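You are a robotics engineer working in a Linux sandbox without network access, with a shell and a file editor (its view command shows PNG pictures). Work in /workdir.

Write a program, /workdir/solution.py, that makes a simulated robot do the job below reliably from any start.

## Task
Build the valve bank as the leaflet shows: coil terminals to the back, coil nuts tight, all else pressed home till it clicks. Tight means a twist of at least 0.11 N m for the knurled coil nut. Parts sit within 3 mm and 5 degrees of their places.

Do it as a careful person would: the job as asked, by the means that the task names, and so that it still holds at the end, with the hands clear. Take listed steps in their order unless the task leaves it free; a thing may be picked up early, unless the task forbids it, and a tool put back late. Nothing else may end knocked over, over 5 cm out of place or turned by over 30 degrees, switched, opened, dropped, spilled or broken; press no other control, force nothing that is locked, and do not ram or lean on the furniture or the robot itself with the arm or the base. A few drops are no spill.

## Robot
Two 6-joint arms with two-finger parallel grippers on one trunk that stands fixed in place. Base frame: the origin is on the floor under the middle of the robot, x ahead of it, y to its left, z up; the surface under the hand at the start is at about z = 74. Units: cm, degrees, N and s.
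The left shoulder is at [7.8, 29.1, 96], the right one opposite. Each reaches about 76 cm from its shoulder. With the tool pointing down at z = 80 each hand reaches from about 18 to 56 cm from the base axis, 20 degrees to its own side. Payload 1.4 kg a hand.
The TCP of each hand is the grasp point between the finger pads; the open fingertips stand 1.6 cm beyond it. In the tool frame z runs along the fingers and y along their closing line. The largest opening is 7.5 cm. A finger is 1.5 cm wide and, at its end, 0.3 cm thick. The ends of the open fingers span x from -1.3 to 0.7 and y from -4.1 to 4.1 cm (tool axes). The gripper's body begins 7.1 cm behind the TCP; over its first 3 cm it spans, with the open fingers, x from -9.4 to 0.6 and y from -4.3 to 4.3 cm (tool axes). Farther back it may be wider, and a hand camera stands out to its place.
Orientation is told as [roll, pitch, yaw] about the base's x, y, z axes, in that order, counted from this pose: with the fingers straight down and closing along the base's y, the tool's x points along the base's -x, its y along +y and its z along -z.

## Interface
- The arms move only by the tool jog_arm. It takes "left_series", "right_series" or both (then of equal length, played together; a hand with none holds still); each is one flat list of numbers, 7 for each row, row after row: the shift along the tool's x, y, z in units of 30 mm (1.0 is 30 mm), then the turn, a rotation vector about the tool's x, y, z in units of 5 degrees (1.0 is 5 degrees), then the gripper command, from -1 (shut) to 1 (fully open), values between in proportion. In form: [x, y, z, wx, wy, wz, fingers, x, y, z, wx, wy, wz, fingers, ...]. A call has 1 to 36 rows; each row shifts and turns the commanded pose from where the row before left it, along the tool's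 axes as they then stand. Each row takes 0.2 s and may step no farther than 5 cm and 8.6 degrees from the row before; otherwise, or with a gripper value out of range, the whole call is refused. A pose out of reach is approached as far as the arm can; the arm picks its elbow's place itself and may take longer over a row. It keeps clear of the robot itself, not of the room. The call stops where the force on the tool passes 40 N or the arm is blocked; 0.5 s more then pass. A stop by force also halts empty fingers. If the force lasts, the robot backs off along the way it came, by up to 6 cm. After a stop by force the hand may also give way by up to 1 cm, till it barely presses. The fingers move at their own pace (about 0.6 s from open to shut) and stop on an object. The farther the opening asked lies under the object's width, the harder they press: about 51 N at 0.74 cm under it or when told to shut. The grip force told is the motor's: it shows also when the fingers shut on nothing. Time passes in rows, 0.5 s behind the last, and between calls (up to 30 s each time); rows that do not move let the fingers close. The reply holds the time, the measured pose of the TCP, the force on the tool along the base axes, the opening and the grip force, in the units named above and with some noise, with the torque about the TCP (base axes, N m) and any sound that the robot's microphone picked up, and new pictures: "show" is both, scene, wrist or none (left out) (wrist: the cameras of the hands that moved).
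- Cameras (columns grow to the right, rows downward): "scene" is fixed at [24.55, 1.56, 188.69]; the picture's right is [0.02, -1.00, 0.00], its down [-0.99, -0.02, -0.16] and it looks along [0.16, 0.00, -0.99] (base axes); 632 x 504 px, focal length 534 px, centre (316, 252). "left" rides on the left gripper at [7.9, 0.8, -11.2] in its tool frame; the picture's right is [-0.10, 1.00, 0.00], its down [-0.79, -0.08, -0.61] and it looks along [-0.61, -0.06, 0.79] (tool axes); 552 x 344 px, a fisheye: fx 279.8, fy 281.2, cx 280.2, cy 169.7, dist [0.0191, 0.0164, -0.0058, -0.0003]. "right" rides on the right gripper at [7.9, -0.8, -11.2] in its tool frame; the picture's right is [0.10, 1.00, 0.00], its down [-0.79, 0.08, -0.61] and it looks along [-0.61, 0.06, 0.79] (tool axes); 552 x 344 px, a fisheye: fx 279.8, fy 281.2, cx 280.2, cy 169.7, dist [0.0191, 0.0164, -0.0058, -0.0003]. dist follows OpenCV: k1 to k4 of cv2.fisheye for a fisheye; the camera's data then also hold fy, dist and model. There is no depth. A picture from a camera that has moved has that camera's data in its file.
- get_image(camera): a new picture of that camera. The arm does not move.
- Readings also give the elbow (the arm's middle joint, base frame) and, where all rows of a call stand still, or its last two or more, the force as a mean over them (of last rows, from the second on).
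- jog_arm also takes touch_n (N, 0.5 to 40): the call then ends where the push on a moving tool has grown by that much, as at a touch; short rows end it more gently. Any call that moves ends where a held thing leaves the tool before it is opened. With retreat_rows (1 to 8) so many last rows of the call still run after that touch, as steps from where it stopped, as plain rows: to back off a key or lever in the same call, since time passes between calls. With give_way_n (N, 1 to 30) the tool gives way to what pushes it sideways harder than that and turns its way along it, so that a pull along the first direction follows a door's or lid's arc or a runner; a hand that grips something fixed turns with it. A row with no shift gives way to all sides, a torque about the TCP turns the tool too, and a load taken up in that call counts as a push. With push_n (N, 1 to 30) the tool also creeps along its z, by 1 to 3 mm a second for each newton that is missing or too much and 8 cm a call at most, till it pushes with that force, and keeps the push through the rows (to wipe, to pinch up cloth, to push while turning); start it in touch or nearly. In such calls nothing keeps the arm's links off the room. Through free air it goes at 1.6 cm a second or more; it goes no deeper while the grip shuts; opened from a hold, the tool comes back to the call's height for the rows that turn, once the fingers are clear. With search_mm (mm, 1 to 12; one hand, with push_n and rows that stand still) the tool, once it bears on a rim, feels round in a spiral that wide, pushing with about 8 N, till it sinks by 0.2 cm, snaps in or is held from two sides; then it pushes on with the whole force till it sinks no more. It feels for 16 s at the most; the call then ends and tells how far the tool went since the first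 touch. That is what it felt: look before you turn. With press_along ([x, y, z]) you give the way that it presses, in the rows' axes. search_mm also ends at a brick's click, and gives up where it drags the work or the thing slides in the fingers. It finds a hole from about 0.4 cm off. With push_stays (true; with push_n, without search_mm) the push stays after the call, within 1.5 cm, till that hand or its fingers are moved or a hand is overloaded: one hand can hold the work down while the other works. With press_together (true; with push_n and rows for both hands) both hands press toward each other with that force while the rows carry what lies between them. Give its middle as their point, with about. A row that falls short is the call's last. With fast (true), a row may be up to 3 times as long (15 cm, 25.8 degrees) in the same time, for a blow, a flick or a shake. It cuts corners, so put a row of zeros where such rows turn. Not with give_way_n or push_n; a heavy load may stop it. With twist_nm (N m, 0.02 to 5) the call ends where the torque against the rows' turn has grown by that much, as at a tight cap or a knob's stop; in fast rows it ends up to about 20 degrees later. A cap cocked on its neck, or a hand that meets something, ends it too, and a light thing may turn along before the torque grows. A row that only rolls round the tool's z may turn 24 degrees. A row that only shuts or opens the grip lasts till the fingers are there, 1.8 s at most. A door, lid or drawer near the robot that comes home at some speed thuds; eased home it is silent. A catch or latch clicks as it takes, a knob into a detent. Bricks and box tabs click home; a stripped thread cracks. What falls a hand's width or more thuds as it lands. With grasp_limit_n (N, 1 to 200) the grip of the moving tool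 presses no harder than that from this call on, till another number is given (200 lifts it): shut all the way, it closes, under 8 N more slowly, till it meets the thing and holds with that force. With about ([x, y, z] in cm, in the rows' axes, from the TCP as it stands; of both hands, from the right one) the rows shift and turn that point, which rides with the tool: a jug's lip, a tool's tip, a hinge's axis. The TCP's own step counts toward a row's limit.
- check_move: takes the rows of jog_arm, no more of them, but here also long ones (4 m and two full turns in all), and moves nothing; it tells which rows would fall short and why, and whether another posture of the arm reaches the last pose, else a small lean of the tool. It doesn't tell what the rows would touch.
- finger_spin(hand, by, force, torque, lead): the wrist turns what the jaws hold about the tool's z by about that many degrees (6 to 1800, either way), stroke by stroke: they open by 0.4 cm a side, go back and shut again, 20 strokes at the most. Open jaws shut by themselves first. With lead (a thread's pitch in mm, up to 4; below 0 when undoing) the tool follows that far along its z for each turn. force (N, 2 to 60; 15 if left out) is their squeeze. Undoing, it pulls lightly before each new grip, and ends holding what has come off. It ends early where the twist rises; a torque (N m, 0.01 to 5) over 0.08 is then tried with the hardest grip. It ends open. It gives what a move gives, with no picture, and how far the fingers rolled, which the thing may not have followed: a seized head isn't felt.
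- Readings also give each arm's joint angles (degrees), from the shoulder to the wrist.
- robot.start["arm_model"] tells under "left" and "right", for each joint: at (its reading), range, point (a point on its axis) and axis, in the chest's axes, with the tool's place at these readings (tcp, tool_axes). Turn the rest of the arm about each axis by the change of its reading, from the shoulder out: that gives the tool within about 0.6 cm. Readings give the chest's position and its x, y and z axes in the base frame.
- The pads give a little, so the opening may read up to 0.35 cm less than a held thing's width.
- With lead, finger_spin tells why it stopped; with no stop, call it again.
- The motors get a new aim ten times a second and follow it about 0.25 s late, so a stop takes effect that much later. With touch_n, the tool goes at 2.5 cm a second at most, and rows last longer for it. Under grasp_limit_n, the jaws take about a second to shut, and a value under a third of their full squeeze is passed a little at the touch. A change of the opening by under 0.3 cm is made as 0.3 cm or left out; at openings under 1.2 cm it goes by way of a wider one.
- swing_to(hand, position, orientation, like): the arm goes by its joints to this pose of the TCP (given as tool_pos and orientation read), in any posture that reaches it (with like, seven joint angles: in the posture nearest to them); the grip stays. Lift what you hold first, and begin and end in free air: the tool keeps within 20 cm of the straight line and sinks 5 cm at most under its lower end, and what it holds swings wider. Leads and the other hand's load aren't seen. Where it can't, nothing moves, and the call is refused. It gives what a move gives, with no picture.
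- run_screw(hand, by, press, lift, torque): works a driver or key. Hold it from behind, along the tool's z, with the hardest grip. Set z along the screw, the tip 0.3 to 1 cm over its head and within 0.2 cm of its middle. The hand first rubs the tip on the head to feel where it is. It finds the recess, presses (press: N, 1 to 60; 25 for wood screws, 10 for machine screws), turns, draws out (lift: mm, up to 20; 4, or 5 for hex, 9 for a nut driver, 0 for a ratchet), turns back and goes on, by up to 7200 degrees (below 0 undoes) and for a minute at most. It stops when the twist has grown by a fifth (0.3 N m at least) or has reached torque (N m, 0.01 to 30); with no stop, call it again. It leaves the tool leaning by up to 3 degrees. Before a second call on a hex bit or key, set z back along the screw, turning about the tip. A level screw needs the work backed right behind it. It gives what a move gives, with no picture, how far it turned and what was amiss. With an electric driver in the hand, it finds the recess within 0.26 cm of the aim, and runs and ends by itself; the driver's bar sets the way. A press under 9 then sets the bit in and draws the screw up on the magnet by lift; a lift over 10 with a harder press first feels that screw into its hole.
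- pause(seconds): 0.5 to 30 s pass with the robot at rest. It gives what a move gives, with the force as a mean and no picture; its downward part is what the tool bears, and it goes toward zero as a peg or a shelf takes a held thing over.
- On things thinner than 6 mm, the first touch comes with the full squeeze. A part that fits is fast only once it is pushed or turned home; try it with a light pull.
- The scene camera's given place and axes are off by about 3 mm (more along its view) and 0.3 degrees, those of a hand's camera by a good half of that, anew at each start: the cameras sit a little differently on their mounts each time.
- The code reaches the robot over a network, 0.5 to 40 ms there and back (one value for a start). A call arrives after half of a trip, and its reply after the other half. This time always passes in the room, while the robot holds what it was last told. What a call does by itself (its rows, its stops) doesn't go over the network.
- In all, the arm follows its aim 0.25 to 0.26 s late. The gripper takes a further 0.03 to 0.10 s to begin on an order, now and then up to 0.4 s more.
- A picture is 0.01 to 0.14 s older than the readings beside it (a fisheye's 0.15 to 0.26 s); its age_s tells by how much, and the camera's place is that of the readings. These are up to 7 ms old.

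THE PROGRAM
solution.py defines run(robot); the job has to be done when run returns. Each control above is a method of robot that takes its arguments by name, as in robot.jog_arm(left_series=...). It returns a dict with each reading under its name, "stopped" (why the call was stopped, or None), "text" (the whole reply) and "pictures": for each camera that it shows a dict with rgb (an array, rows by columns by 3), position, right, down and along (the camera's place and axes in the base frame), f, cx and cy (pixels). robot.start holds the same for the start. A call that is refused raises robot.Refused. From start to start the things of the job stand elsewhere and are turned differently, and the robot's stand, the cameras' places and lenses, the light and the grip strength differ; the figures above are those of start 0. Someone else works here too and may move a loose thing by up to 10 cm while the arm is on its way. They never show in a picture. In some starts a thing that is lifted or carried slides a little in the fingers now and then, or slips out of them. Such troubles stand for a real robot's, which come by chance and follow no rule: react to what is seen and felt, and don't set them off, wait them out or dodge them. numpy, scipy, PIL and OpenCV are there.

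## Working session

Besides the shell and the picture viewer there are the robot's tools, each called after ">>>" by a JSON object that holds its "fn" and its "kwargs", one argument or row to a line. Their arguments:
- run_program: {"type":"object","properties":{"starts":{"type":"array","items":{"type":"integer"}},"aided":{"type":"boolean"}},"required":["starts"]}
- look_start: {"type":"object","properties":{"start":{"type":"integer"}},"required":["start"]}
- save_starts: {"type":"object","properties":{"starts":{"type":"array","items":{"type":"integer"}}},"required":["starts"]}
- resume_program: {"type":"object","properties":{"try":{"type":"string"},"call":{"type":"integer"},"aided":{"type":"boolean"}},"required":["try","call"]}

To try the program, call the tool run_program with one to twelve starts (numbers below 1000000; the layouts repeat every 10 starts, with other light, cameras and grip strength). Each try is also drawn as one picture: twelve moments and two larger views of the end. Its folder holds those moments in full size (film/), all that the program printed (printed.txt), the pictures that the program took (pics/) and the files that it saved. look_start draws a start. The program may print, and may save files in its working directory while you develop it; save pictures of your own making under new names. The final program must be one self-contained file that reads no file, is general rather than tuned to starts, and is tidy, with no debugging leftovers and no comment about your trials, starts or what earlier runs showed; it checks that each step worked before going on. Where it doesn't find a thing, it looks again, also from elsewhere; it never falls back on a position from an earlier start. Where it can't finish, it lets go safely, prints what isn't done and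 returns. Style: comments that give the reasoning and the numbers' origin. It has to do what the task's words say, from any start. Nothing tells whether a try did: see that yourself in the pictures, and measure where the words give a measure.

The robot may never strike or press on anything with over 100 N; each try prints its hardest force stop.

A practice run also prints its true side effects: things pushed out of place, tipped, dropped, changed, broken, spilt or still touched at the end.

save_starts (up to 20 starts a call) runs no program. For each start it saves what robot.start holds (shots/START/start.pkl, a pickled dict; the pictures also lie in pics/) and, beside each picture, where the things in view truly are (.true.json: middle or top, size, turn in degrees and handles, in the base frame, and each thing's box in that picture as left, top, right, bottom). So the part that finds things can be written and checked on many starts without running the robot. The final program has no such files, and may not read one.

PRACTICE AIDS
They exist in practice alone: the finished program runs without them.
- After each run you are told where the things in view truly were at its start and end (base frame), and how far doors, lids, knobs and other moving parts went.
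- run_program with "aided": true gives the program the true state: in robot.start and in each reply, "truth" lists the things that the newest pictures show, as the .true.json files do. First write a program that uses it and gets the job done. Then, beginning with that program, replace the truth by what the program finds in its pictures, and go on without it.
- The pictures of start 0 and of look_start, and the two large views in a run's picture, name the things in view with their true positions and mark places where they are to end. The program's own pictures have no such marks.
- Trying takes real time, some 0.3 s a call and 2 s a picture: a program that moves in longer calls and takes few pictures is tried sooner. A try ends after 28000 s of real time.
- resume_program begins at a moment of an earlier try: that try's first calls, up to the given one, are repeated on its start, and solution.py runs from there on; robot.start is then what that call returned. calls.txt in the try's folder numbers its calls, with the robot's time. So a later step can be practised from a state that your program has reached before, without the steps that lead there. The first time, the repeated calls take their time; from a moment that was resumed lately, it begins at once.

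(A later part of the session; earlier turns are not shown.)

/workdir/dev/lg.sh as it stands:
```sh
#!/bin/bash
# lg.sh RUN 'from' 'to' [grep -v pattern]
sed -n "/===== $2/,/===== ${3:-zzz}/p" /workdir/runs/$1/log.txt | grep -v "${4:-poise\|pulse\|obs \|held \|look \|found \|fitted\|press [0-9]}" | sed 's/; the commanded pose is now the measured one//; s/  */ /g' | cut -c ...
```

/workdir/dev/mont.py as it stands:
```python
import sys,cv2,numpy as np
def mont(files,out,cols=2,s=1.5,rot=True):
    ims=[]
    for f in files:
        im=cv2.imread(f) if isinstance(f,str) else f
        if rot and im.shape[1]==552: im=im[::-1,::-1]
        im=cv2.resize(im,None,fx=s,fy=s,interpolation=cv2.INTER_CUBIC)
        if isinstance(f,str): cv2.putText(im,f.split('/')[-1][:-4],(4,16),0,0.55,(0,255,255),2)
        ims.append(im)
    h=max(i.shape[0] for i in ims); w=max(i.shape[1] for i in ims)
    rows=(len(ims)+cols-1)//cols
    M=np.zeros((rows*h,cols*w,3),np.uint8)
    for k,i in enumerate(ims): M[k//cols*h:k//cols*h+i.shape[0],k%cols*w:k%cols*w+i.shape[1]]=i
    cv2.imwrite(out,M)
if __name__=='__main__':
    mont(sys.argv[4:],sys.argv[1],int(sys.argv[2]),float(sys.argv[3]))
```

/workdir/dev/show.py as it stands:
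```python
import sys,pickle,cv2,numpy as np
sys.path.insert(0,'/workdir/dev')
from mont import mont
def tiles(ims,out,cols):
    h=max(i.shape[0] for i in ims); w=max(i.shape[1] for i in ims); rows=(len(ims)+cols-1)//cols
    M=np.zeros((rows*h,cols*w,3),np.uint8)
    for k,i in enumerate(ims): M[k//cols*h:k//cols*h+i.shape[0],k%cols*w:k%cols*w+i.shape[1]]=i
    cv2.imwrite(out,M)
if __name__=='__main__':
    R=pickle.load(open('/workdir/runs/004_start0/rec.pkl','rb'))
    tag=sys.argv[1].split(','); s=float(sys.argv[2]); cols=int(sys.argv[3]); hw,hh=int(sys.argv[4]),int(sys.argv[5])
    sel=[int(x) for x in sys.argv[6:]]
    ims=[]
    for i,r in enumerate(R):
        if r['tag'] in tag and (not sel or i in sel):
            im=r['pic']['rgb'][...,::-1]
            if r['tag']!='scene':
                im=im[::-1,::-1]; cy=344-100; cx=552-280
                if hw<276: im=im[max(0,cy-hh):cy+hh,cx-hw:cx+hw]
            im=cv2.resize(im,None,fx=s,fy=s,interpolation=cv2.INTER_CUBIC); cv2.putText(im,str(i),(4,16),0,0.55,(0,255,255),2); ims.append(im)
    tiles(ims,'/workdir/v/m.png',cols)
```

```bash
cd /workdir; for s in 0 3 5 6; do echo start $s; grep -B3 "  off " runs/015_start$s/log.txt | grep "fitted\|off " | awk '/fitted/{l=$0} / off /{print l " || " $0; l=""}' | sed 's/  */ /g; s/\[[^(]*\] ||/||/; s/fitted//; s/|| off [a-z ]*//' | cut -c1-150 | awk '{k=$1} !(k=="blue"||k=="green"||k=="yellow"||k=="orange"||k=="coil")' | uniq | head -40; done | cut -c1-130 | grep -v "^ plate" | head -90
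```

```text
start 0
  plate 0.0 0.98 365 [ 0. -0.01 -0.02 -0.17 1.24 0.05] [([48.5, -11.6, 78.5], -90.0, 0)]
  nut on the blue valve 0.4 0.77 116 [-0. -0.01 0.52 0.31 0.3 -0.01] [([50.9, 7.7, 84.2], 99.0, 0)]
  nut on the blue valve 0.4 0.66 76 [ 0.01 0. 0.51 -0.05 -0. 0. ] [([50.9, 7.7, 84.2], 99.0, 0)]
  nut on the blue valve 0.4 0.68 74 [-0. 0.01 0.29 -0.14 -0.14 -0. ] [([50.9, 7.6, 83.9], 164.0, 0)]
  nut on the blue valve 0.4 0.66 74 [-0.01 0. 0.32 -0.26 -0.53 0. ] [([50.9, 7.6, 83.9], 164.0, 0)]
  nut on the blue valve 0.0 0.7 77 [ 0.03 0. 0.26 0.01 0.29 -0. ] [([50.9, 7.6, 83.9], 164.0, 0)]
  nut on the blue valve 0.0 0.66 77 [ 0.01 0.01 -0. -0.47 -0.06 0. ] [([50.9, 7.6, 83.6], 61.0, 0)]
  nut on the green valve 0.4 0.75 126 [0.02 0.02 0.54 0.01 0.53 0.01] [([50.9, 2.8, 84.2], -82.0, 0)]
  nut on the green valve 0.4 0.68 77 [-0.01 0.02 0.22 -0.69 -0.18 0. ] [([50.9, 2.8, 83.8], 61.0, 0)]
  nut on the green valve 0.4 0.7 77 [-0.01 0.01 0.22 -0.32 -0.3 0. ] [([50.9, 2.8, 83.8], 61.0, 0)]
  nut on the green valve 0.4 0.68 78 [-0.02 0. 0.21 -0.38 -0.43 0.01] [([50.9, 2.8, 83.8], 61.0, 0)]
  nut on the green valve 0.4 0.69 78 [-0.01 0.01 0.22 -0.46 -0.32 0. ] [([50.9, 2.9, 83.8], 61.0, 0)]
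  nut on the green valve 0.4 0.71 78 [-0.01 0.01 0.22 -0.15 0.06 -0. ] [([50.9, 2.9, 83.8], 61.0, 0)]
  nut on the yellow valve 0.4 0.78 128 [ 0.02 0.02 0.53 -0.54 0.02 0. ] [([50.9, -2.1, 84.2], -154.0, 0)]
  nut on the yellow valve 0.0 0.75 116 [-0.02 0. 0.02 0.06 0.14 0. ] [([50.9, -2.1, 83.6], -8.0, 0)]
  nut on the orange valve 0.4 0.73 121 [ 0.02 0.02 0.54 -0.51 -0.14 -0. ] [([50.9, -6.9, 84.2], -92.0, 0)]
  nut on the orange valve 0.0 0.98 98 [-0. -0.02 -0.1 1.23 0.06 0.01] [([50.9, -7.0, 83.6], 53.0, 1)]
  stopper in the yellow valve 0.0 0.69 58 [-0. -0.01 0.09 0.12 -0.03 -0.01] [([45.9, -1.9, 81.0], -161.0, 1)]
  stopper in the orange valve 0.0 0.82 62 [ 0. -0. 0.06 0.41 0.12 -0.01] [([45.8, -6.8, 80.8], -126.0, 0)]
  back silencer 0.0 0.63 149 [-0.02 0.03 0.01 -0.5 -0.85 -0. ] []
  front silencer 0.4 0.55 162 [-0.02 -0. 0.27 -0.09 -0.62 0. ] []
start 3
  plate 0.0 0.98 372 [ 0. -0. 0.1 0.02 1.37 -0.73] [([48.5, -11.6, 78.6], -91.0, 0)]
  nut on the blue valve 0.4 0.32 72 [-0. -0.03 0.32 0.37 -0.01 -0. ] []
  nut on the blue valve 0.0 0.34 72 [ 0. -0. 0.02 0.02 -0.06 0. ] []
 None []
  nut on the blue valve 0.4 0.44 107 [-0.01 0.01 0.46 -0.39 -0.15 0. ] [([50.9, 7.6, 84.2], -33.0, 0)]
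  nut on the blue valve 0.0 0.68 119 [ 0.01 -0.01 -0.01 0.36 0.15 -0. ] [([50.9, 7.7, 83.6], 103.0, 0)]
  nut on the green valve 0.4 0.73 123 [ 0.02 -0. 0.53 0.19 0.66 0.02] [([50.9, 2.7, 84.2], -63.0, 1)]
  nut on the green valve 0.4 0.75 78 [ 0.01 -0.01 0.51 -0.13 -0.11 -0. ] [([50.9, 2.7, 84.2], -63.0, 1)]
  nut on the green valve 0.0 0.55 127 [ 0. 0.01 0.01 -0.27 0.06 -0. ] [([50.9, 3.0, 83.7], 73.0, 2)]
  stopper in the yellow valve 0.0 0.63 74 [ 0. 0.01 0.03 -0.15 -0.04 0. ] [([45.8, -2.0, 80.8], -125.0, 0)]
  stopper in the orange valve 0.0 0.86 74 [-0.02 0.01 0.06 0.34 -0.24 -0. ] [([45.8, -6.8, 80.8], -179.0, 0)]
  back silencer 0.4 0.73 147 [-0.03 0.01 0.29 -0.11 -1.69 0. ] []
  front silencer 0.4 0.54 139 [-0.02 -0.01 0.24 0.03 -0.43 0. ] []
  gauge 0.0 0.69 178 [-0.02 0.03 -0.15 -0.61 -0.99 -0. ] [([50.5, 13.0, 78.5], 102.0, 0)]
  nipple 0.0 0.56 100 [-0.01 -0. -0.11 0.19 -0.44 -0. ] []
start 5
  plate 0.4 0.96 326 [ 0. -0.01 0.12 0.09 0.35 -0.01] [([48.5, -16.6, 78.5], -90.0, 0)]
  nut on the blue valve 0.4 0.69 118 [ 0.01 0. 0.55 0.37 0.24 -0. ] [([50.9, 2.6, 84.2], -115.0, 0)]
  nut on the blue valve 0.0 0.66 72 [ 0.01 -0.01 0.23 0.19 0.33 0. ] [([50.9, 2.6, 83.9], -124.0, 0)]
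  nut on the blue valve 0.0 0.6 128 [-0.01 0.02 -0.05 -0.51 0.7 -0.03] [([50.9, 2.8, 83.6], 19.0, 2)]
  nut on the green valve 0.4 0.78 121 [ 0.02 0.02 0.55 -0.36 -0.07 0. ] [([50.9, -2.1, 84.2], 60.0, 1)]
  nut on the green valve 0.0 0.79 105 [-0.05 0. 0. 0.78 -0.34 -0.01] [([50.8, -2.2, 83.7], -158.0, 1)]
  nut on the yellow valve 0.4 0.69 119 [ 0.01 -0. 0.52 0.28 0.28 0. ] [([50.9, -7.0, 84.2], 31.0, 0)]
  nut on the yellow valve 0.0 0.81 110 [-0. -0.02 -0.07 1.1 0.24 0.01] [([50.9, -7.1, 83.6], 176.0, 0)]
  nut on the orange valve 0.4 0.78 119 [ 0.02 0.02 0.52 -0.31 0.6 0.01] [([50.9, -11.8, 84.2], -116.0, 0)]
  nut on the orange valve 0.0 0.86 123 [-0.01 -0.02 -0.04 0.92 0.42 0.01] [([50.9, -11.8, 83.6], 31.0, 0)]
  stopper in the yellow valve 0.0 0.61 70 [-0. -0.01 0.05 -0.17 -0.2 0. ] [([45.8, -7.0, 80.8], -180.0, 0)]
  stopper in the orange valve 0.0 0.82 68 [ 0. -0. 0.07 0.19 0.11 -0. ] [([45.8, -11.8, 80.8], -114.0, 0)]
  back silencer 0.4 0.47 151 [-0.01 -0.01 0.24 0.34 -0.66 -0. ] []
  front silencer 0.4 0.55 176 [-0.03 -0.03 0.37 1.91 -1.46 0.01] []
  front silencer 0.4 0.88 97 [-0.03 0.01 0.37 0.1 -1.2 0. ] []
  front silencer 0.0 0.85 99 [ 0.02 0.01 0.19 -0.02 -0.27 -0. ] []
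  front silencer 0.4 0.77 118 [-0.01 0. 0.27 -0.27 -1.49 -0. ] []
  front silencer 0.4 0.84 97 [-0.03 0.01 0.37 0.25 -1.21 -0. ] []
  front silencer 0.4 0.85 96 [-0.03 0.01 0.38 0.13 -1.26 0. ] []
  front silencer 0.4 0.69 118 [-0.01 -0. 0.26 -0.09 -0.89 -0. ] []
  front silencer 0.4 0.85 96 [-0.03 0.01 0.38 0.27 -1.29 0. ] []
  front silencer 0.4 0.82 99 [-0.03 0. 0.36 0.14 -0.98 -0. ] []
  front silencer 0.0 0.64 118 [ 0.02 0.01 0.19 -0.17 -0.18 0. ] []
  front silencer 0.4 0.88 96 [-0.02 0.01 0.37 0.22 -1.24 0. ] []
  front silencer 0.4 0.85 96 [-0.03 0.01 0.37 0.2 -1.17 -0. ] []
  front silencer 0.4 0.75 119 [-0.01 0. 0.26 0.12 -1.8 -0. ] []
  front silencer 0.0 0.87 97 [ 0.01 0.01 0.18 0.16 -0.11 -0. ] []
  front silencer 0.4 0.86 97 [-0.03 0.02 0.38 0.28 -1.23 0. ] []
start 6
  plate 0.0 0.99 352 [ 0.04 -0. -0.05 0.02 1.03 0.29] [([48.5, -26.6, 78.5], -90.0, 0)]
  nut on the blue valve 0.4 0.71 121 [-0. -0.01 0.49 -0.18 0.37 0.01] [([50.9, -7.6, 84.2], -90.0, 2)]
  nut on the blue valve 0.4 0.64 71 [ 0.02 -0.02 0.55 0.03 0.39 0. ] [([50.9, -7.4, 84.2], -59.0, 0)]
  nut on the blue valve 0.4 0.59 70 [ 0.02 -0.02 0.54 -0.02 0.49 0. ] [([50.9, -7.4, 84.2], -59.0, 0)]
  nut on the blue valve 0.4 0.62 69 [ 0.02 -0.01 0.55 -0.14 0.49 0.01] [([50.9, -7.4, 84.2], -59.0, 0)]
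  nut on the blue valve 0.4 0.61 69 [ 0.02 -0.01 0.54 -0.12 0.53 0.01] [([50.9, -7.4, 84.2], -59.0, 0)]
  nut on the blue valve 0.4 0.64 68 [ 0.02 -0.02 0.54 0.07 0.51 0. ] [([50.9, -7.4, 84.2], -59.0, 0)]
  nut on the green valve 0.0 0.31 61 [-0.01 0. -0.06 -0.08 -0.01 0. ] []
 None []
  nut on the yellow valve 0.0 0.68 76 [ 0.06 0.05 -0.2 -1.11 1.01 -0. ] [([51.0, -17.0, 83.6], 136.0, 180)]
  nut on the yellow valve 0.0 0.61 66 [ 0. 0. 0.02 0.07 -0.11 -0. ] [([51.0, -17.0, 83.6], 136.0, 180)]
  nut on the yellow valve 0.0 0.53 65 [ 0.01 -0. 0.04 0.1 0.05 0. ] [([51.0, -17.0, 83.6], 136.0, 180)]
 None []
  stopper in the yellow valve 0.0 0.31 51 [ 0.01 -0. 0.1 0.02 0.29 -0. ] []
  stopper in the orange valve 0.0 0.65 64 [-0. -0. 0.05 0.15 -0.1 -0. ] [([45.8, -21.8, 80.8], 156.0, 0)]
  back silencer 0.4 0.54 144 [-0.01 -0. 0.25 0.15 -0.42 -0. ] []
```

```bash
cd /workdir; W=200 dev/lg.sh 015_start5 'gauge' 'zzz' 'poise\|pulse\|fitted' | head -60; W=200 dev/lg.sh 015_start0 'gauge' 'zzz' 'poise\|pulse\|fitted\|found\|obs' | head -24
```

```text
===== gauge 2679.4 3474.7 1737
 pick gauge L [59.86 -0.4 76.09] lean 30.0 yaw -45.0 w 3.9 $ 2.93 5.88 True False
 look 294 pick gauge 3489.6
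 obs 1 20.7 reach 12 share 0.42 39 [ 0.17 0.01 0.04 -0.01 -0.05 -0.01]
 find gauge 2.43 [ 0. 0.56 -0. ] 0
 obs 1 2.9 reach 19 share 0.82 193 [ 0.15 0.33 -0.1 -0.05 -0.06 0.01]
 pick gauge L [59.99 -0.12 76.09] lean 30.0 yaw -40.79 w 3.9 $ 3.61 6.55 True False
 look 295 pick gauge 3491.9
 obs 1 2.9 reach 20 share 0.63 184 [ 0.24 -0.11 -0.01 0. 0.11 0.03]
 touch False 2.76 2.39
 grasp gauge width 1.93 3.9 60.0 [-0.74 -0.58 -0.5 4.5 -0.5 0.4 ]
SNAG gauge the fingers missed the part
 look 296 survey
 found rack [ 54.74 -40.43 75. ] 2.95 0
 found gauge [59.94 0.16 76.09] 1.51 3
 found nipple [ 59.75 -12.23 74.85] 2.49 0
 pick gauge L [59.88 0.03 76.09] lean 50.0 yaw -75.0 w 3.9 $ 5.48 38.72 False False
 look 297 pick gauge 3546.1
 obs 1 20.7 reach 10 share 0.65 590 [ 0.01 -0.12 -0.27 0.29 0.23 0.01]
 find gauge 2.52 [-0.56 1.12 -0. ] 1
 obs 1 2.9 reach 20 share 0.32 197 [ 0.04 -0.03 0. -0. -0.01 -1.01]
SNAG gauge the part is not where it was
 look 298 survey
 found rack [ 54.74 -40.43 75. ] 2.94 0
 found nipple [ 59.75 -12.23 74.85] 2.52 0
 look 299 survey
 found rack [ 54.74 -40.43 75. ] 2.93 0
 found nipple [ 59.75 -12.23 74.85] 2.47 0
 look 300 pick gauge 3570.6
 look 301 pick gauge 3587.5
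 look 302 pick gauge 3603.2
 look 303 pick gauge 3617.5
 look 304 pick gauge 3630.4
 look 305 pick gauge 3641.9
 look 306 pick gauge 3655.9
 found gauge [77.37 8.69 75.51] 1.35 1
SNAG gauge no hand can take it
 look 307 survey
 found rack [ 54.74 -40.43 75. ] 2.93 0
 found nipple [ 59.5 -12.23 74.85] 2.46 0
 look 308 survey
 found rack [ 54.74 -40.43 75. ] 2.94 0
 found nipple [ 59.5 -12.23 74.85] 2.51 0
 look 309 pick gauge 3677.9
 look 310 pick gauge 3694.8
 look 311 pick gauge 3710.4
 look 312 pick gauge 3724.7
 look 313 pick gauge 3737.6
 look 314 pick gauge 3749.1
 look 315 pick gauge 3762.9
 found gauge [77.97 8.69 75.51] 1.33 1
SNAG gauge no hand can take it
 look 316 survey
 found rack [ 54.74 -40.43 75. ] 2.95 0
 found nipple [ 59.5 -12.23 74.85] 2.42 0
 look 317 survey
 found rack [ 54.74 -40.43 75. ] 2.93 0
 found nipple [ 59.75 -12.23 74.85] 2.48 0
 look 318 pick gauge 3785.1
 look 319 pick gauge 3802.0
===== gauge 3209.2 3102.9 1491
 pick gauge L [ 33.39 -27.49 76.09] lean 40.0 yaw -60.0 w 3.9 $ 1.45 2.85 True False
 look 289 pick gauge 3215.5
 find gauge 2.83 [ 0.28 -1.41 -0. ] 0
 pick gauge L [ 33.76 -28.7 76.09] lean 40.0 yaw -56.45 w 3.9 $ 2.83 4.23 True False
 look 290 pick gauge 3218.0
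SNAG gauge the part is not where it was
 look 291 survey
 pick gauge L [ 33.39 -27.49 76.09] lean 40.0 yaw -90.0 w 3.9 $ 2.52 3.92 True False
 look 292 pick gauge 3249.8
 find gauge 2.9 [-0.28 -1.97 -0. ] 0
SNAG gauge the part is not where it was
 look 293 survey
 look 294 survey
 look 295 pick gauge 3275.4
 look 296 pick gauge 3292.4
 look 297 pick gauge 3308.8
 look 298 pick gauge 3322.9
 look 299 pick gauge 3336.1
 look 300 pick gauge 3347.9
 look 301 pick gauge 3361.7
 look 302 pick gauge 3378.0
 look 303 pick gauge 3394.2
 look 304 pick gauge 3408.4
```

```bash
cd /workdir; W=200 dev/lg.sh 015_start0 'gauge' 'zzz' 'poise\|pulse\|fitted' | head -16; python3 dev/rv.py 015_start0 1 2 full 289 290 292 291
```

```text
===== gauge 3209.2 3102.9 1491
 pick gauge L [ 33.39 -27.49 76.09] lean 40.0 yaw -60.0 w 3.9 $ 1.45 2.85 True False
 look 289 pick gauge 3215.5
 find gauge 2.83 [ 0.28 -1.41 -0. ] 0
 obs 1 2.9 reach 19 share 0.38 195 [ 0.11 0.23 0.01 -0.05 -0.03 -0. ]
 pick gauge L [ 33.76 -28.7 76.09] lean 40.0 yaw -56.45 w 3.9 $ 2.83 4.23 True False
 look 290 pick gauge 3218.0
 obs 1 2.9 reach 21 share 0.26 233 [-0.21 0.04 -0.06 -0. 0.08 0. ]
SNAG gauge the part is not where it was
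 look 291 survey
 found rack [ 53.59 -35.15 75. ] 2.59 0
 found gauge [ 33.49 -27.4 76.09] 1.93 0
 found nipple [ 42.19 -25.55 74.85] 2.56 0
 pick gauge L [ 33.39 -27.49 76.09] lean 40.0 yaw -90.0 w 3.9 $ 2.52 3.92 True False
 look 292 pick gauge 3249.8
 find gauge 2.9 [-0.28 -1.97 -0. ] 0
```

View /workdir/v/m.png

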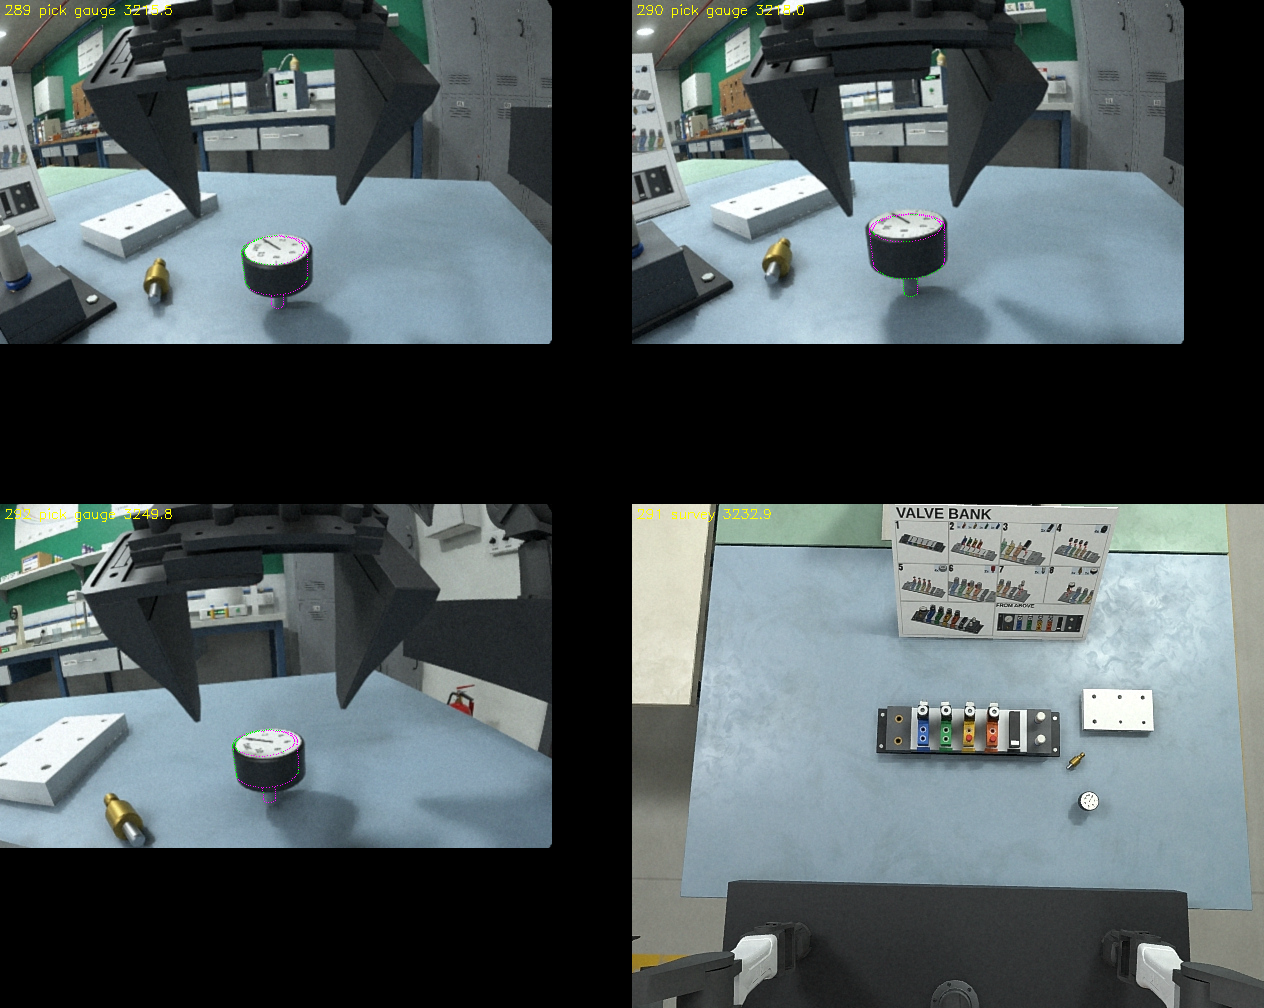

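```bash
cd /workdir; grep -h -B2 '!!' runs/015_start*/log.txt | grep -v "poise\|pulse\|^--" | grep '!!' | sed 's/[0-9.]\+/N/g' | sort | uniq -c | sort -rn | cut -c1-260; grep -n -B6 "robot's body" runs/015_start*/log.txt | cut -c1-250 | grep -v "obs\|poise" | head -50
```

```text
     26    !! ['stopped in row N (right hand): the arm was blocked; the commanded pose is now the measured one']
     24    !! ['heard: snap']
     12    !! ['stopped in row N (left hand): the arm was blocked; the commanded pose is now the measured one']
     10    !! ['stopped in row N (right hand): the torque grew by the amount asked; the commanded pose is now the measured one']
      9    !! ["left hand out of reach, approached as far as the arm can: row N (row N: the arm would meet the robot's body; short by N cm and N degrees)"]
      6    !! ['stopped in row N (left hand): the torque grew by the amount asked; the commanded pose is now the measured one']
      5    !! ['heard: snap', 'stopped in row N (right hand): the arm was blocked; the commanded pose is now the measured one']
      3    !! ['stopped in row N (right hand): the held thing left the tool; the commanded pose is now the measured one']
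      2    !! ['stopped in row N (right hand): the force on the tool passed its limit at N N (the readings are from after the stop); the commanded pose is now the measured one']
      2    !! ['heard: snap', 'stopped in row N (left hand): the arm was blocked; the commanded pose is now the measured one']
      1    !! ['stopped in row N (left hand): the held thing left the tool; the commanded pose is now the measured one']
      1    !! ['stopped in row N (left hand): the force on the tool passed its limit at N N (the readings are from after the stop); the commanded pose is now the measured one']
      1    !! ['right hand out of reach, approached as far as the arm can: row N (row N: the arm is stretched; short by N cm and N degrees)']
      1    !! ['heard: snap', 'stopped in row N (right hand): the force on the tool passed its limit at N N (the readings are from after the stop); the commanded pose is now the measured one']
      1    !! ['heard: snap', 'stopped in row N (left hand): the force on the tool passed its limit at N N (the readings are from after the stop); the commanded pose is now the measured one']
runs/015_start0/log.txt-2340-    look 303 pick gauge 3394.2
runs/015_start0/log.txt-2341-    look 304 pick gauge 3408.4
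runs/015_start0/log.txt-2342-    look 305 pick gauge 3422.0
runs/015_start0/log.txt-2343-    look 306 pick gauge 3434.7
runs/015_start0/log.txt-2344-    look 307 pick gauge 3450.5
runs/015_start0/log.txt-2345-    look 308 pick gauge 3468.9
runs/015_start0/log.txt:2346:   !! ["left hand out of reach, approached as far as the arm can: row 24 (row 24: the arm would meet the robot's body; short by 0.6 cm and 2.0 degrees)"]
runs/015_start0/log.txt:2347:   !! ["left hand out of reach, approached as far as the arm can: row 1 (row 1: the arm would meet the robot's body; short by 0.6 cm and 2.0 degrees)"]
runs/015_start0/log.txt:2348:   !! ["left hand out of reach, approached as far as the arm can: row 7 (row 7: the arm would meet the robot's body; short by 1.2 cm and 0.0 degrees)"]
--
runs/015_start0/log.txt-2364-    look 319 pick gauge 3628.1
runs/015_start0/log.txt-2365-    look 320 pick gauge 3642.2
runs/015_start0/log.txt-2366-    look 321 pick gauge 3655.7
runs/015_start0/log.txt-2367-    look 322 pick gauge 3668.3
runs/015_start0/log.txt-2368-    look 323 pick gauge 3683.7
runs/015_start0/log.txt-2369-    look 324 pick gauge 3701.9
runs/015_start0/log.txt:2370:   !! ["left hand out of reach, approached as far as the arm can: row 24 (row 24: the arm would meet the robot's body; short by 0.4 cm and 1.0 degrees)"]
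runs/015_start0/log.txt:2371:   !! ["left hand out of reach, approached as far as the arm can: row 2 (row 2: the arm would meet the robot's body; short by 0.8 cm and 3.0 degrees)"]
runs/015_start0/log.txt:2372:   !! ["left hand out of reach, approached as far as the arm can: row 5 (row 5: the arm would meet the robot's body; short by 0.4 cm and 0.0 degrees)"]
--
runs/015_start0/log.txt-2404-    look 343 pick gauge 3944.5
runs/015_start0/log.txt-2405-    look 344 pick gauge 3958.8
runs/015_start0/log.txt-2406-    look 345 pick gauge 3972.5
runs/015_start0/log.txt-2407-    look 346 pick gauge 3984.9
runs/015_start0/log.txt-2408-    look 347 pick gauge 4000.3
runs/015_start0/log.txt-2409-    look 348 pick gauge 4018.6
runs/015_start0/log.txt:2410:   !! ["left hand out of reach, approached as far as the arm can: row 24 (row 24: the arm would meet the robot's body; short by 0.9 cm and 3.0 degrees)"]
runs/015_start0/log.txt:2411:   !! ["left hand out of reach, approached as far as the arm can: row 2 (row 2: the arm would meet the robot's body; short by 0.5 cm and 2.0 degrees)"]
runs/015_start0/log.txt:2412:   !! ["left hand out of reach, approached as far as the arm can: row 7 (row 7: the arm would meet the robot's body; short by 1.0 cm and 0.0 degrees)"]
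```

```bash
cd /workdir; cat dev/zoom.py; grep -h "look .*\(silencer\|nipple\|gauge\)" runs/015_start3/log.txt | awk '{printf "%s:%s%s ", $2,$3,substr($4,1,3)} END{print ""}'
```

```text
# zoom.py scale cols RUN:idx[:cx:cy] ... ; crop 110x110 px round the fingertips
import sys,pickle,cv2,numpy as np,glob
sys.path.insert(0,'/workdir/dev')
from show import tiles
s=float(sys.argv[1]); cols=int(sys.argv[2]); ims=[]; C={}; plain='plain' in sys.argv
for x in sys.argv[3:]:
    if x=='plain': continue
    run,i,*c=x.split(':'); cx,cy,h=(list(map(int,c))+[282,140,65][len(c):])
    if run not in C: C[run]=pickle.load(open(glob.glob('/workdir/runs/'+run+'*')[0]+'/rec.pkl','rb'))
    r=C[run][int(i)]; rgb=cv2.imdecode(np.frombuffer(r['pic']['rgb'],np.uint8),1)
    im=cv2.resize(np.ascontiguousarray(rgb[...,::-1]),None,fx=s,fy=s,interpolation=cv2.INTER_CUBIC)
    im=(255*(im/255.)**0.7).astype(np.uint8)
    for f in [] if plain else r['fits']:
        for p,g in zip(f['pixels'],f['matched']):
            u,v=np.rint((p+.5)*s-.5).astype(int); im[v-1:v+1,u-1:u+1]=(0,255,0) if g>0.3 else (255,0,255)
    im=np.ascontiguousarray(im[int((cy-h)*s):int((cy+h)*s),int((cx-h)*s):int((cx+h)*s)][::-1,::-1])
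    cv2.putText(im,f"{x} {r['tag']}",(4,14),0,0.45,(0,255,255),1); ims.append(im)
tiles(ims,'/workdir/v/m.png',cols)
220:picksil 222:picksil 223:picksil 224:picksil 225:picksil 227:picksil 228:picksil 229:picksil 230:insertbac 231:insertbac 232:checkbac 233:picksil 234:picksil 235:picksil 237:picksil 238:picksil 239:picksil 240:insertfro 241:insertfro 242:insertfro 243:checkfro 244:pickgau 245:pickgau 246:pickgau 247:insertgau 248:insertgau 249:insertgau 250:insertgau 251:insertgau 252:insertgau 253:insertgau 254:insertgau 255:insertgau 256:insertgau 257:insertgau 259:pickgau 260:pickgau 261:pickgau 262:insertgau 264:pickgau 265:pickgau 266:pickgau 267:insertgau 268:insertgau 269:insertgau 270:insertgau 271:insertgau 272:insertgau 273:insertgau 274:insertgau 275:insertgau 276:insertgau 278:pickgau 279:pickgau 280:pickgau 281:insertgau 282:insertgau 283:insertgau 284:insertgau 285:insertgau 286:insertgau 287:insertgau 288:checkgau 289:checkgau 290:picknip 291:picknip 293:picknip 294:picknip 296:picknip 297:picknip 299:picknip 300:picknip 301:picknip 302:picknip 304:picknip 305:picknip 306:picknip 307:insertnip 309:picknip 310:picknip 311:picknip 312:insertnip 313:insertnip 314:insertnip 315:insertnip 316:insertnip 317:insertnip 318:insertnip 319:insertnip 320:insertnip 321:insertnip 322:checknip 323:checknip 
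```

```bash
cd /workdir; python3 dev/rv.py 015_start3 0.6 4 full plain 224 229 230 232 238 240 243 246 247 289 291 300 305 310 312 323
```

```text
(no output)
```

View /workdir/v/m.png

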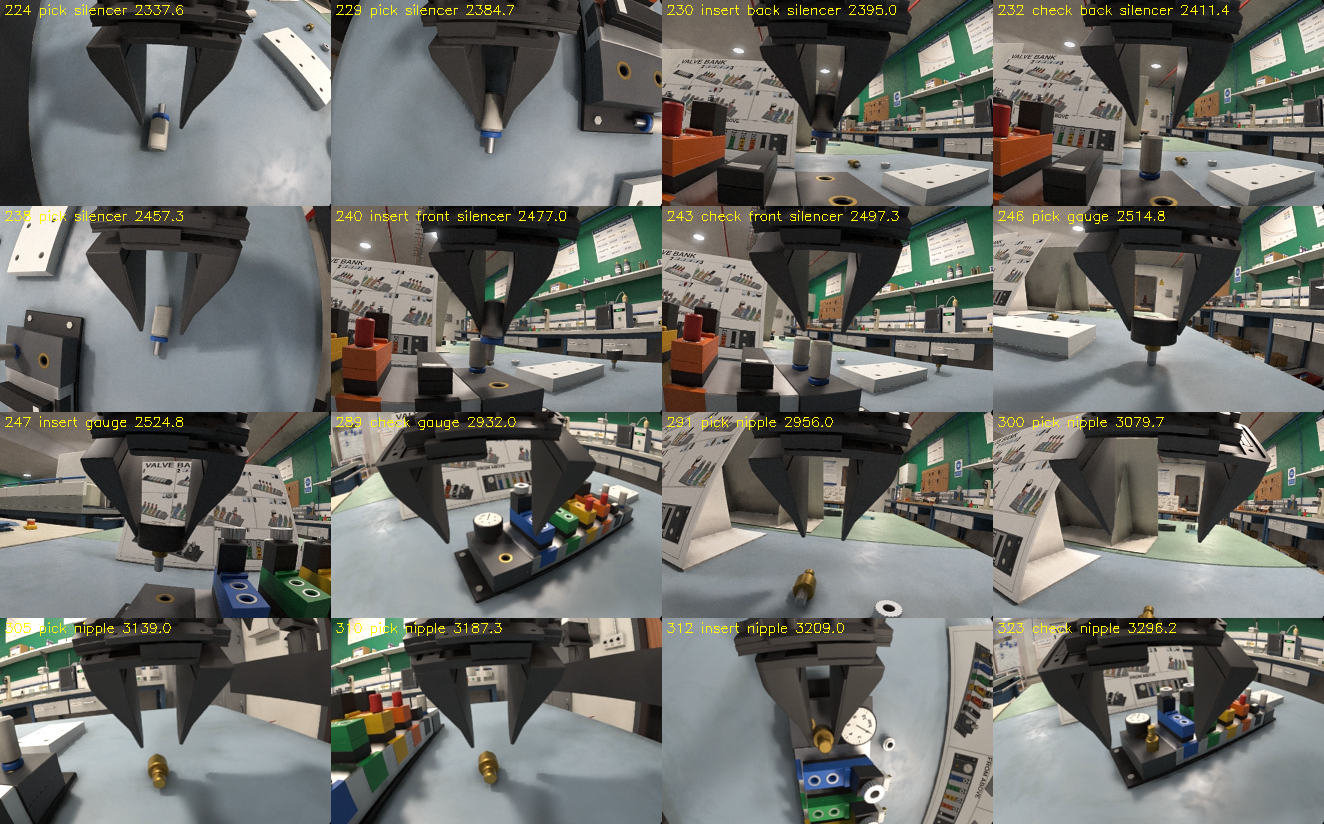

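```bash
cd /workdir; python3 dev/zoom.py 3.6 3 015_start3:229:282:140:60 015_start3:238:282:140:60 015_start3:232:292:95:60 015_start3:246:282:130:60 015_start3:289:285:155:60 015_start3:323:290:140:60
```

```text
(no output)
```

View /workdir/v/m.png

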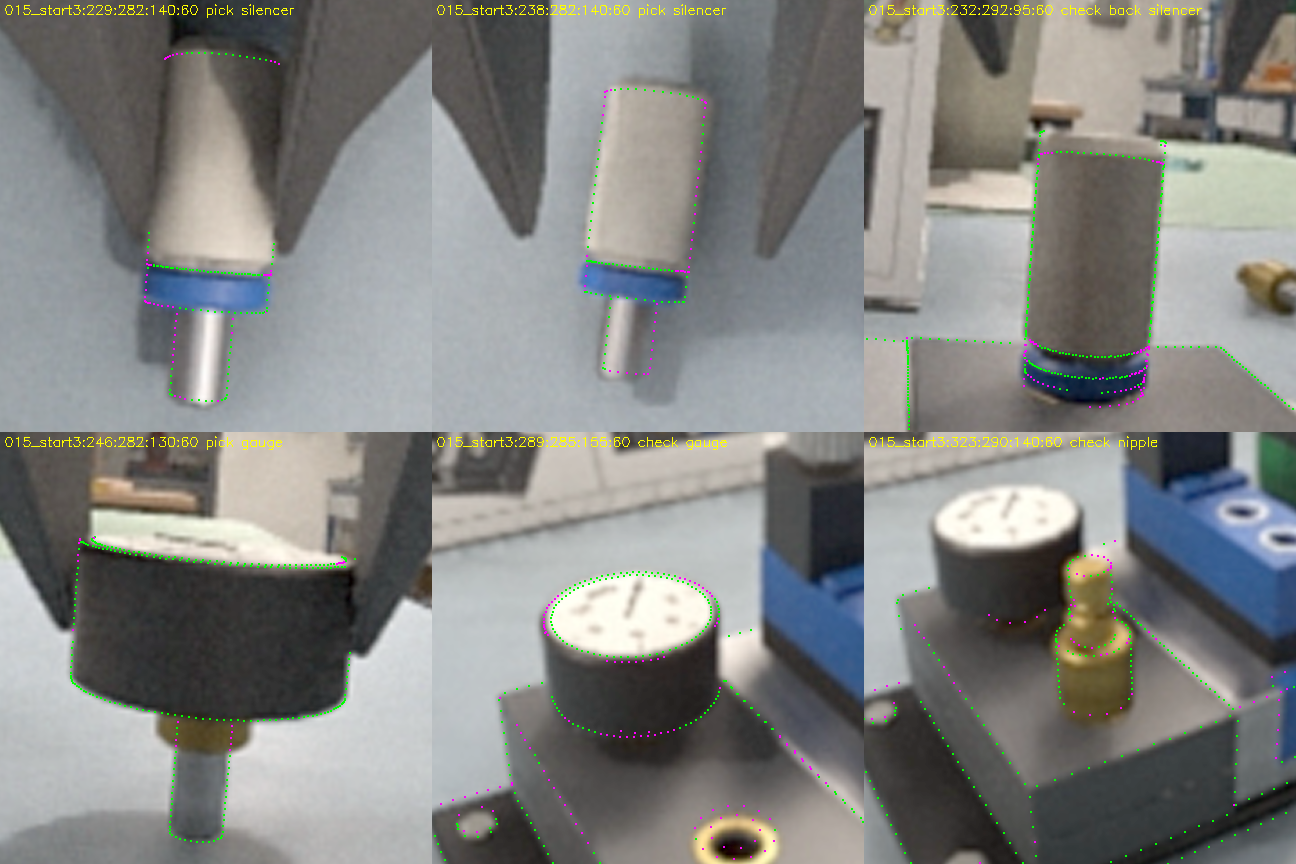

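```bash
cd /workdir; cat dev/lib.py | head -40; cat dev/show.py | head -30; for s in 0 5 6; do grep -h "look .*\(pick silencer\|nipple\|pick gauge\)" runs/015_start$s/log.txt | awk '{printf "%s:%s%s ", $2,$3,substr($4,1,3)} END{print ""}' | cut -c1-500; done
```

```text
import pickle,sys,os,glob
def load(*names):
    g={}
    for n in names or sorted(glob.glob('/workdir/src/*.py')): exec(compile(open(n if '/' in n else f'/workdir/src/{n}.py').read(),n,'exec'),g)
    return g
class Fake:
    def __init__(s,n=0): s.start=pickle.load(open(f'/workdir/shots/{n}/start.pkl','rb'))
import sys,pickle,cv2,numpy as np
sys.path.insert(0,'/workdir/dev')
from mont import mont
def tiles(ims,out,cols):
    h=max(i.shape[0] for i in ims); w=max(i.shape[1] for i in ims); rows=(len(ims)+cols-1)//cols
    M=np.zeros((rows*h,cols*w,3),np.uint8)
    for k,i in enumerate(ims): M[k//cols*h:k//cols*h+i.shape[0],k%cols*w:k%cols*w+i.shape[1]]=i
    cv2.imwrite(out,M)
if __name__=='__main__':
    R=pickle.load(open('/workdir/runs/004_start0/rec.pkl','rb'))
    tag=sys.argv[1].split(','); s=float(sys.argv[2]); cols=int(sys.argv[3]); hw,hh=int(sys.argv[4]),int(sys.argv[5])
    sel=[int(x) for x in sys.argv[6:]]
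    ims=[]
    for i,r in enumerate(R):
        if r['tag'] in tag and (not sel or i in sel):
            im=r['pic']['rgb'][...,::-1]
            if r['tag']!='scene':
                im=im[::-1,::-1]; cy=344-100; cx=552-280
                if hw<276: im=im[max(0,cy-hh):cy+hh,cx-hw:cx+hw]
            im=cv2.resize(im,None,fx=s,fy=s,interpolation=cv2.INTER_CUBIC); cv2.putText(im,str(i),(4,16),0,0.55,(0,255,255),2); ims.append(im)
    tiles(ims,'/workdir/v/m.png',cols)
263:picksil 264:picksil 265:picksil 267:picksil 268:picksil 269:picksil 274:picksil 275:picksil 276:picksil 278:picksil 279:picksil 280:picksil 289:pickgau 290:pickgau 292:pickgau 295:pickgau 296:pickgau 297:pickgau 298:pickgau 299:pickgau 300:pickgau 301:pickgau 302:pickgau 303:pickgau 304:pickgau 305:pickgau 306:pickgau 307:pickgau 308:pickgau 311:pickgau 312:pickgau 313:pickgau 314:pickgau 315:pickgau 316:pickgau 317:pickgau 318:pickgau 319:pickgau 320:pickgau 321:pickgau 322:pickgau 323:pick
231:picksil 232:picksil 233:picksil 238:picksil 239:picksil 240:picksil 254:picksil 255:picksil 256:picksil 294:pickgau 295:pickgau 297:pickgau 300:pickgau 301:pickgau 302:pickgau 303:pickgau 304:pickgau 305:pickgau 306:pickgau 309:pickgau 310:pickgau 311:pickgau 312:pickgau 313:pickgau 314:pickgau 315:pickgau 318:pickgau 319:pickgau 320:pickgau 321:pickgau 322:pickgau 323:pickgau 324:pickgau 327:pickgau 328:pickgau 
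254:picksil 255:picksil 256:picksil 258:picksil 259:picksil 260:picksil 263:picksil 264:picksil 265:picksil 279:picksil 280:picksil 281:picksil 282:picksil 283:picksil 285:picksil 286:picksil 287:picksil 292:picksil 293:picksil 294:picksil 307:picksil 308:picksil 309:picksil 321:picksil 322:picksil 323:picksil 335:picksil 336:picksil 337:picksil 348:picksil 349:picksil 350:picksil 364:picksil 365:picksil 366:picksil 
```

```bash
cd /workdir; for s in 0 3 5; do W=150 dev/lg.sh 015_start$s 'stopper in the yellow' 'gauge' 'poise\|pulse\|obs \|held \|look \|found \|fitted\|find\|touch\|!!\| off ' | sed 's/\[[-0-9., ]*, \([-0-9.]*\)\]/F\1/; s/stopped in row.*blocked/BLOCK/' | awk '/press [0-9]/{printf "%s:%s(%s)%s ", $2,$(NF>6?6:5),$7,($0~/snap/?"SNAP":"") ($0~/BLOCK/?"B":""); next} {print ""; print}' | grep -v '^$' | cut -c1-220; done | head -100
```

```text
===== stopper in the yellow valve 2105.4 2836.3 1299
 pick stopper R [ 38.56 -30.61 74.63] lean -20.0 yaw 75.08 w 1.26 $ 1.7 8.25 True False
 pick stopper R [ 38.26 -30.93 74.63] lean -20.0 yaw 72.95 w 1.26 $ 1.7 8.25 True False
 grasp stopper width 1.17 1.26 50.9 [ 0.06 0.15 -0.04 0.55 -0.8 0.39]
 entry 2 [0.02 0.17 0.32 0.15 0.24 0.09]
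4:F3.2(1.17) 8:](F8.6) 12:F-0.7(1.17)B 16:F-0.3(1.17)B 20:F0.1(1.17)B 24:F-0.6(1.17)B 
 pressed stopper in the yellow valve False [-0.04 -0.02 0.23 1.29 -1.1 15.11]
30:F0.1(1.17) 
===== stopper in the orange valve 2105.4 2896.1 1335
 pick stopper R [ 62.11 -32.42 74.63] lean 30.0 yaw -29.94 w 1.26 $ 0.44 25.94 False False
 pick stopper R [ 62.01 -32.69 74.63] lean 30.0 yaw -28.18 w 1.26 $ 0.44 25.94 False False
 grasp stopper width 1.13 1.26 50.9 [ 0.21 -0.3 0.15 0.57 -0.52 -0.33]
 pick stopper R [ 35.76 -13.75 74.63] lean -30.0 yaw 120.71 w 1.26 $ 1.78 7.33 True False
 pick stopper R [ 36.02 -13.9 74.63] lean -30.0 yaw 119.83 w 1.26 $ 1.78 7.33 True False
 grasp stopper width 1.13 1.26 51.2 [-0. -0.14 -0.19 0.13 0.6 -0.27]
 entry 2 [ 0.24 0.04 0.74 0.74 -0.36 0.02]
4:F4.9(1.13) 8:F8.9(1.13) 12:F12.1(1.13) 16:F0.7(1.13)B 20:F0.8(1.13)B 24:F1.0(1.13)SNAPB 
 pressed stopper in the orange valve True [-0.19 0.01 0.05 0.9 -0.16 59.82]
===== back silencer 2105.4 2982.9 1379
 pick silencer R [ 63.23 -26.02 74.86] lean 30.0 yaw 37.92 w 1.72 $ 0.52 23.11 False False
 pick silencer R [ 63.2 -26.17 74.86] lean 30.0 yaw 39.14 w 1.72 $ 0.6 23.19 False False
 grasp silencer width 1.68 1.72 51.1 [ 0.21 -0.25 0.36 0.46 -0.33 0.02]
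 pick silencer R [ 35.17 -14.04 74.86] lean -30.0 yaw 119.7 w 1.72 $ 1.78 5.76 True False
 pick silencer R [ 35.8 -14.01 74.86] lean -30.0 yaw 119.21 w 1.72 $ 1.78 5.76 True False
 grasp silencer width 1.68 1.72 50.7 [ 0.25 -0.06 0.07 0.65 -0.05 -0.49]
 entry 2 [ 0.26 0.08 0.73 0.4 -0.68 -0.08]
4:76.67](F2.5) 8:76.67](F10.5) 12:76.6(])B 16:76.45](F1.8)SNAPB 
 pressed back silencer True [-0.02 -0.06 0.2 0.15 0.05 -0.06]
===== front silencer 2105.4 3065.7 1419
 pick silencer R [ 60.82 -38.05 74.86] lean 25.0 yaw 8.0 w 4.6 $ 0.25 25.77 False False
 pick silencer R [ 60.67 -38.47 74.86] lean 25.0 yaw 8.17 w 4.6 $ 0.25 25.77 False False
 grasp silencer width 4.91 4.6 51.2 [ 0.26 -0.06 0.4 0.28 -0.51 0.08]
SNAG front silencer the part slipped out of the fingers
 pick silencer L [ 27.85 -14.56 74.86] lean -30.0 yaw 44.98 w 1.72 $ 1.78 5.76 True False
 pick silencer L [ 27.52 -14.5 74.86] lean -30.0 yaw 42.52 w 1.72 $ 1.78 5.76 True False
 grasp silencer width 1.68 1.72 51.0 [-0.1 0.08 -0.2 1.14 -1.13 -0.57]
 entry 1 [ 0.18 -0.29 1.26 -1.46 -0.62 -0.55]
4:77.92](F9.2) 8:77.98](F14.0) 12:77.92](F1.0)B 16:77.93](F0.1)B 20:77.95](F0.6)B 24:77.97](F-0.3)B 
 pressed front silencer False [ 0.09 -0.34 1.72 -1.86 -1.97 -15.43]
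 entry 1 [ 0.14 -0.1 0.82 -0.32 0.76 0.44]
4:77.87](F7.6) 8:77.93](F10.1) 12:77.98](F14.9) 16:77.85](F0.0)B 20:77.88](F-1.2)B 24:77.89](F0.0)B 
 pressed front silencer False [ 0.01 -0.04 1.64 -0.09 0.79 0.83]
 entry 2 [ 0.15 -0.16 0.94 -0.58 -0.57 0.14]
4:77.73](F6.6) 8:76.54](F7.9)SNAP 
 pressed front silencer True [ 0.28 -0.49 0.3 -1.52 -0.26 -0.08]
===== gauge 3209.2 3102.9 1491
===== stopper in the yellow valve 2044.3 1725.2 1105
 pick stopper R [ 64.91 -18.47 74.63] lean 35.0 yaw 30.37 w 2.8 $ 0.92 29.05 False False
 pick stopper R [ 64.73 -18.61 74.63] lean -20.0 yaw 136.97 w 1.26 $ 13.73 20.28 True False
 pick stopper R [ 65.11 -18.56 74.63] lean 35.0 yaw 46.96 w 2.8 $ 2.76 30.89 False False
 pick stopper R [ 65.04 -18.66 74.63] lean 35.0 yaw 47.09 w 2.8 $ 2.91 31.03 False False
 grasp stopper width 2.74 2.8 51.9 [ 0.07 -0.16 0.54 0.03 -1.19 -0.18]
 pick stopper R [ 35.96 -21.47 74.63] lean -30.0 yaw 90.4 w 1.26 $ 1.78 7.33 True False
 pick stopper R [ 36.4 -21.26 74.63] lean -30.0 yaw 88.8 w 1.26 $ 1.78 7.33 True False
 grasp stopper width 1.16 1.26 51.8 [-0. 0.1 -0.15 -0.64 -0.19 0.52]
 entry 1 [ 0.04 0.16 0.31 0.88 -0.68 1.26]
4:F6.4(1.16) 8:F12.1(1.16) 12:F16.8(1.16) 16:](F20.2) 20:F25.2(1.16)SNAP 
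 pressed stopper in the yellow valve True [ 0.06 -0.19 0.27 1.24 -2.95 -13.29]
===== stopper in the orange valve 2044.3 2242.7 1151
 pick stopper R [ 35.55 -35.63 74.63] lean -20.0 yaw -30.47 w 1.26 $ 1.0 7.55 True False
 pick stopper R [ 35.47 -35.64 74.63] lean -20.0 yaw -32.14 w 1.26 $ 1.0 7.55 True False
 grasp stopper width 1.17 1.26 51.8 [ 0.18 -0.04 0.2 0.04 -1.2 -0.73]
 entry 2 [ 0.09 0.17 0.68 0.31 -1.22 1.39]
4:F3.6(1.17) 8:F8.7(1.17) 12:F-0.7(1.17)B 16:F-1.0(1.17)B 20:F-2.6(1.17)SNAPB 
 pressed stopper in the orange valve True [ 0.02 0.02 -0.02 2.84 -2.31 3.02]
===== back silencer 2044.3 2298.1 1182
 pick silencer R [ 51.52 -20.27 75.36] lean 5.0 yaw -89.41 w 4.6 $ 1.03 25.68 False False
SNAG back silencer the part is not where it was
 pick silencer R [ 27.49 -32.48 74.86] lean 50.0 yaw 58.77 w 1.72 $ 8.94 14.22 True False
 pick silencer R [ 27.38 -32.42 74.86] lean -10.0 yaw 57.39 w 1.72 $ 0.47 22.33 False False
 pick silencer R [ 27.38 -32.62 74.86] lean -10.0 yaw 57.99 w 1.72 $ 0.48 22.33 False False
 grasp silencer width 1.67 1.72 52.3 [ 0.16 -0.07 0.02 -0.09 0.93 -0.09]
 pick silencer R [ 35.37 -21.01 74.86] lean -30.0 yaw 89.87 w 1.72 $ 1.78 5.76 True False
 pick silencer R [ 35.47 -21.32 74.86] lean -30.0 yaw 90.63 w 1.72 $ 1.78 5.76 True False
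 grasp silencer width 1.68 1.72 51.8 [ 0.25 0.22 0.16 0.8 -0.58 -0.45]
 entry 1 [ 0.32 0.24 0.94 0.93 -2.41 0.11]
4:76.89](F4.6) 8:76.69](F7.5) 12:76.67](F14.0) 16:76.31](F0.9)SNAPB 
 pressed back silencer True [ 0.01 0.05 0.06 0.66 -1.57 -15. ]
===== front silencer 2044.3 2411.4 1235
 pick silencer R [ 51.52 -20.27 75.36] lean 30.0 yaw 90.53 w 4.6 $ 1.44 26.08 False False
 pick silencer R [ 51.42 -20.27 75.36] lean 30.0 yaw 89.12 w 4.6 $ 1.44 26.08 False False
 grasp silencer width 4.93 4.6 52.0 [ 0.09 0.06 0.23 0.61 -0.25 0.08]
 pick silencer R [ 34.82 -20.92 74.86] lean -30.0 yaw -89.85 w 1.72 $ 1.78 5.76 True False
 pick silencer R [ 34.29 -20.87 74.86] lean -30.0 yaw -89.4 w 1.72 $ 1.78 5.76 True False
 grasp silencer width 1.67 1.72 52.1 [ 0.24 -0.11 0.22 -1.19 -1.14 0.43]
 entry 2 [ 0.38 0.23 1.03 1.33 -1.19 -0.1 ]
4:76.86](F3.3) 8:76.78](F9.3) 12:76.8(]) 16:76.72](F17.7)SNAP 
 pressed front silencer True [ -0.03 -0. 0.47 0.04 -0.49 -30.48]
===== gauge 2044.3 2497.3 1275
===== stopper in the yellow valve 1563.6 2533.6 1286
 pick stopper R [ 57.54 -17.52 74.63] lean 40.0 yaw 75.38 w 1.26 $ 2.7 28.52 False False
 pick stopper R [ 57.46 -17.58 74.63] lean -0.0 yaw -98.26 w 1.26 $ 2.8 26.41 False False
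 pick stopper R [ 57.52 -17.49 74.63] lean -0.0 yaw -92.41 w 1.26 $ 1.94 25.55 False False
 grasp stopper width 1.15 1.26 60.1 [ 0.22 0.06 0.41 0.17 -0.67 0.01]
 pick stopper L [36.04 -6.88 74.63] lean -30.0 yaw -150.01 w 1.26 $ 1.78 7.33 True False
 pick stopper L [36.01 -6.94 74.63] lean -30.0 yaw -149.17 w 1.26 $ 1.78 7.33 True False
 grasp stopper width 1.15 1.26 60.3 [-0.34 0.03 -0.23 0.03 0.12 -0.12]
 entry 2 [ 0.12 -0.04 0.34 -0.73 0.94 -1.33]
4:](F10.7) 8:F13.5(1.15) 12:F17.8(1.15) 16:](F22.0) 20:F0.6(1.15)B 24:F0.7(1.15)B 
 pressed stopper in the yellow valve False [ 0.42 -0.14 1.12 -0.34 -0.53 -1.38]
```

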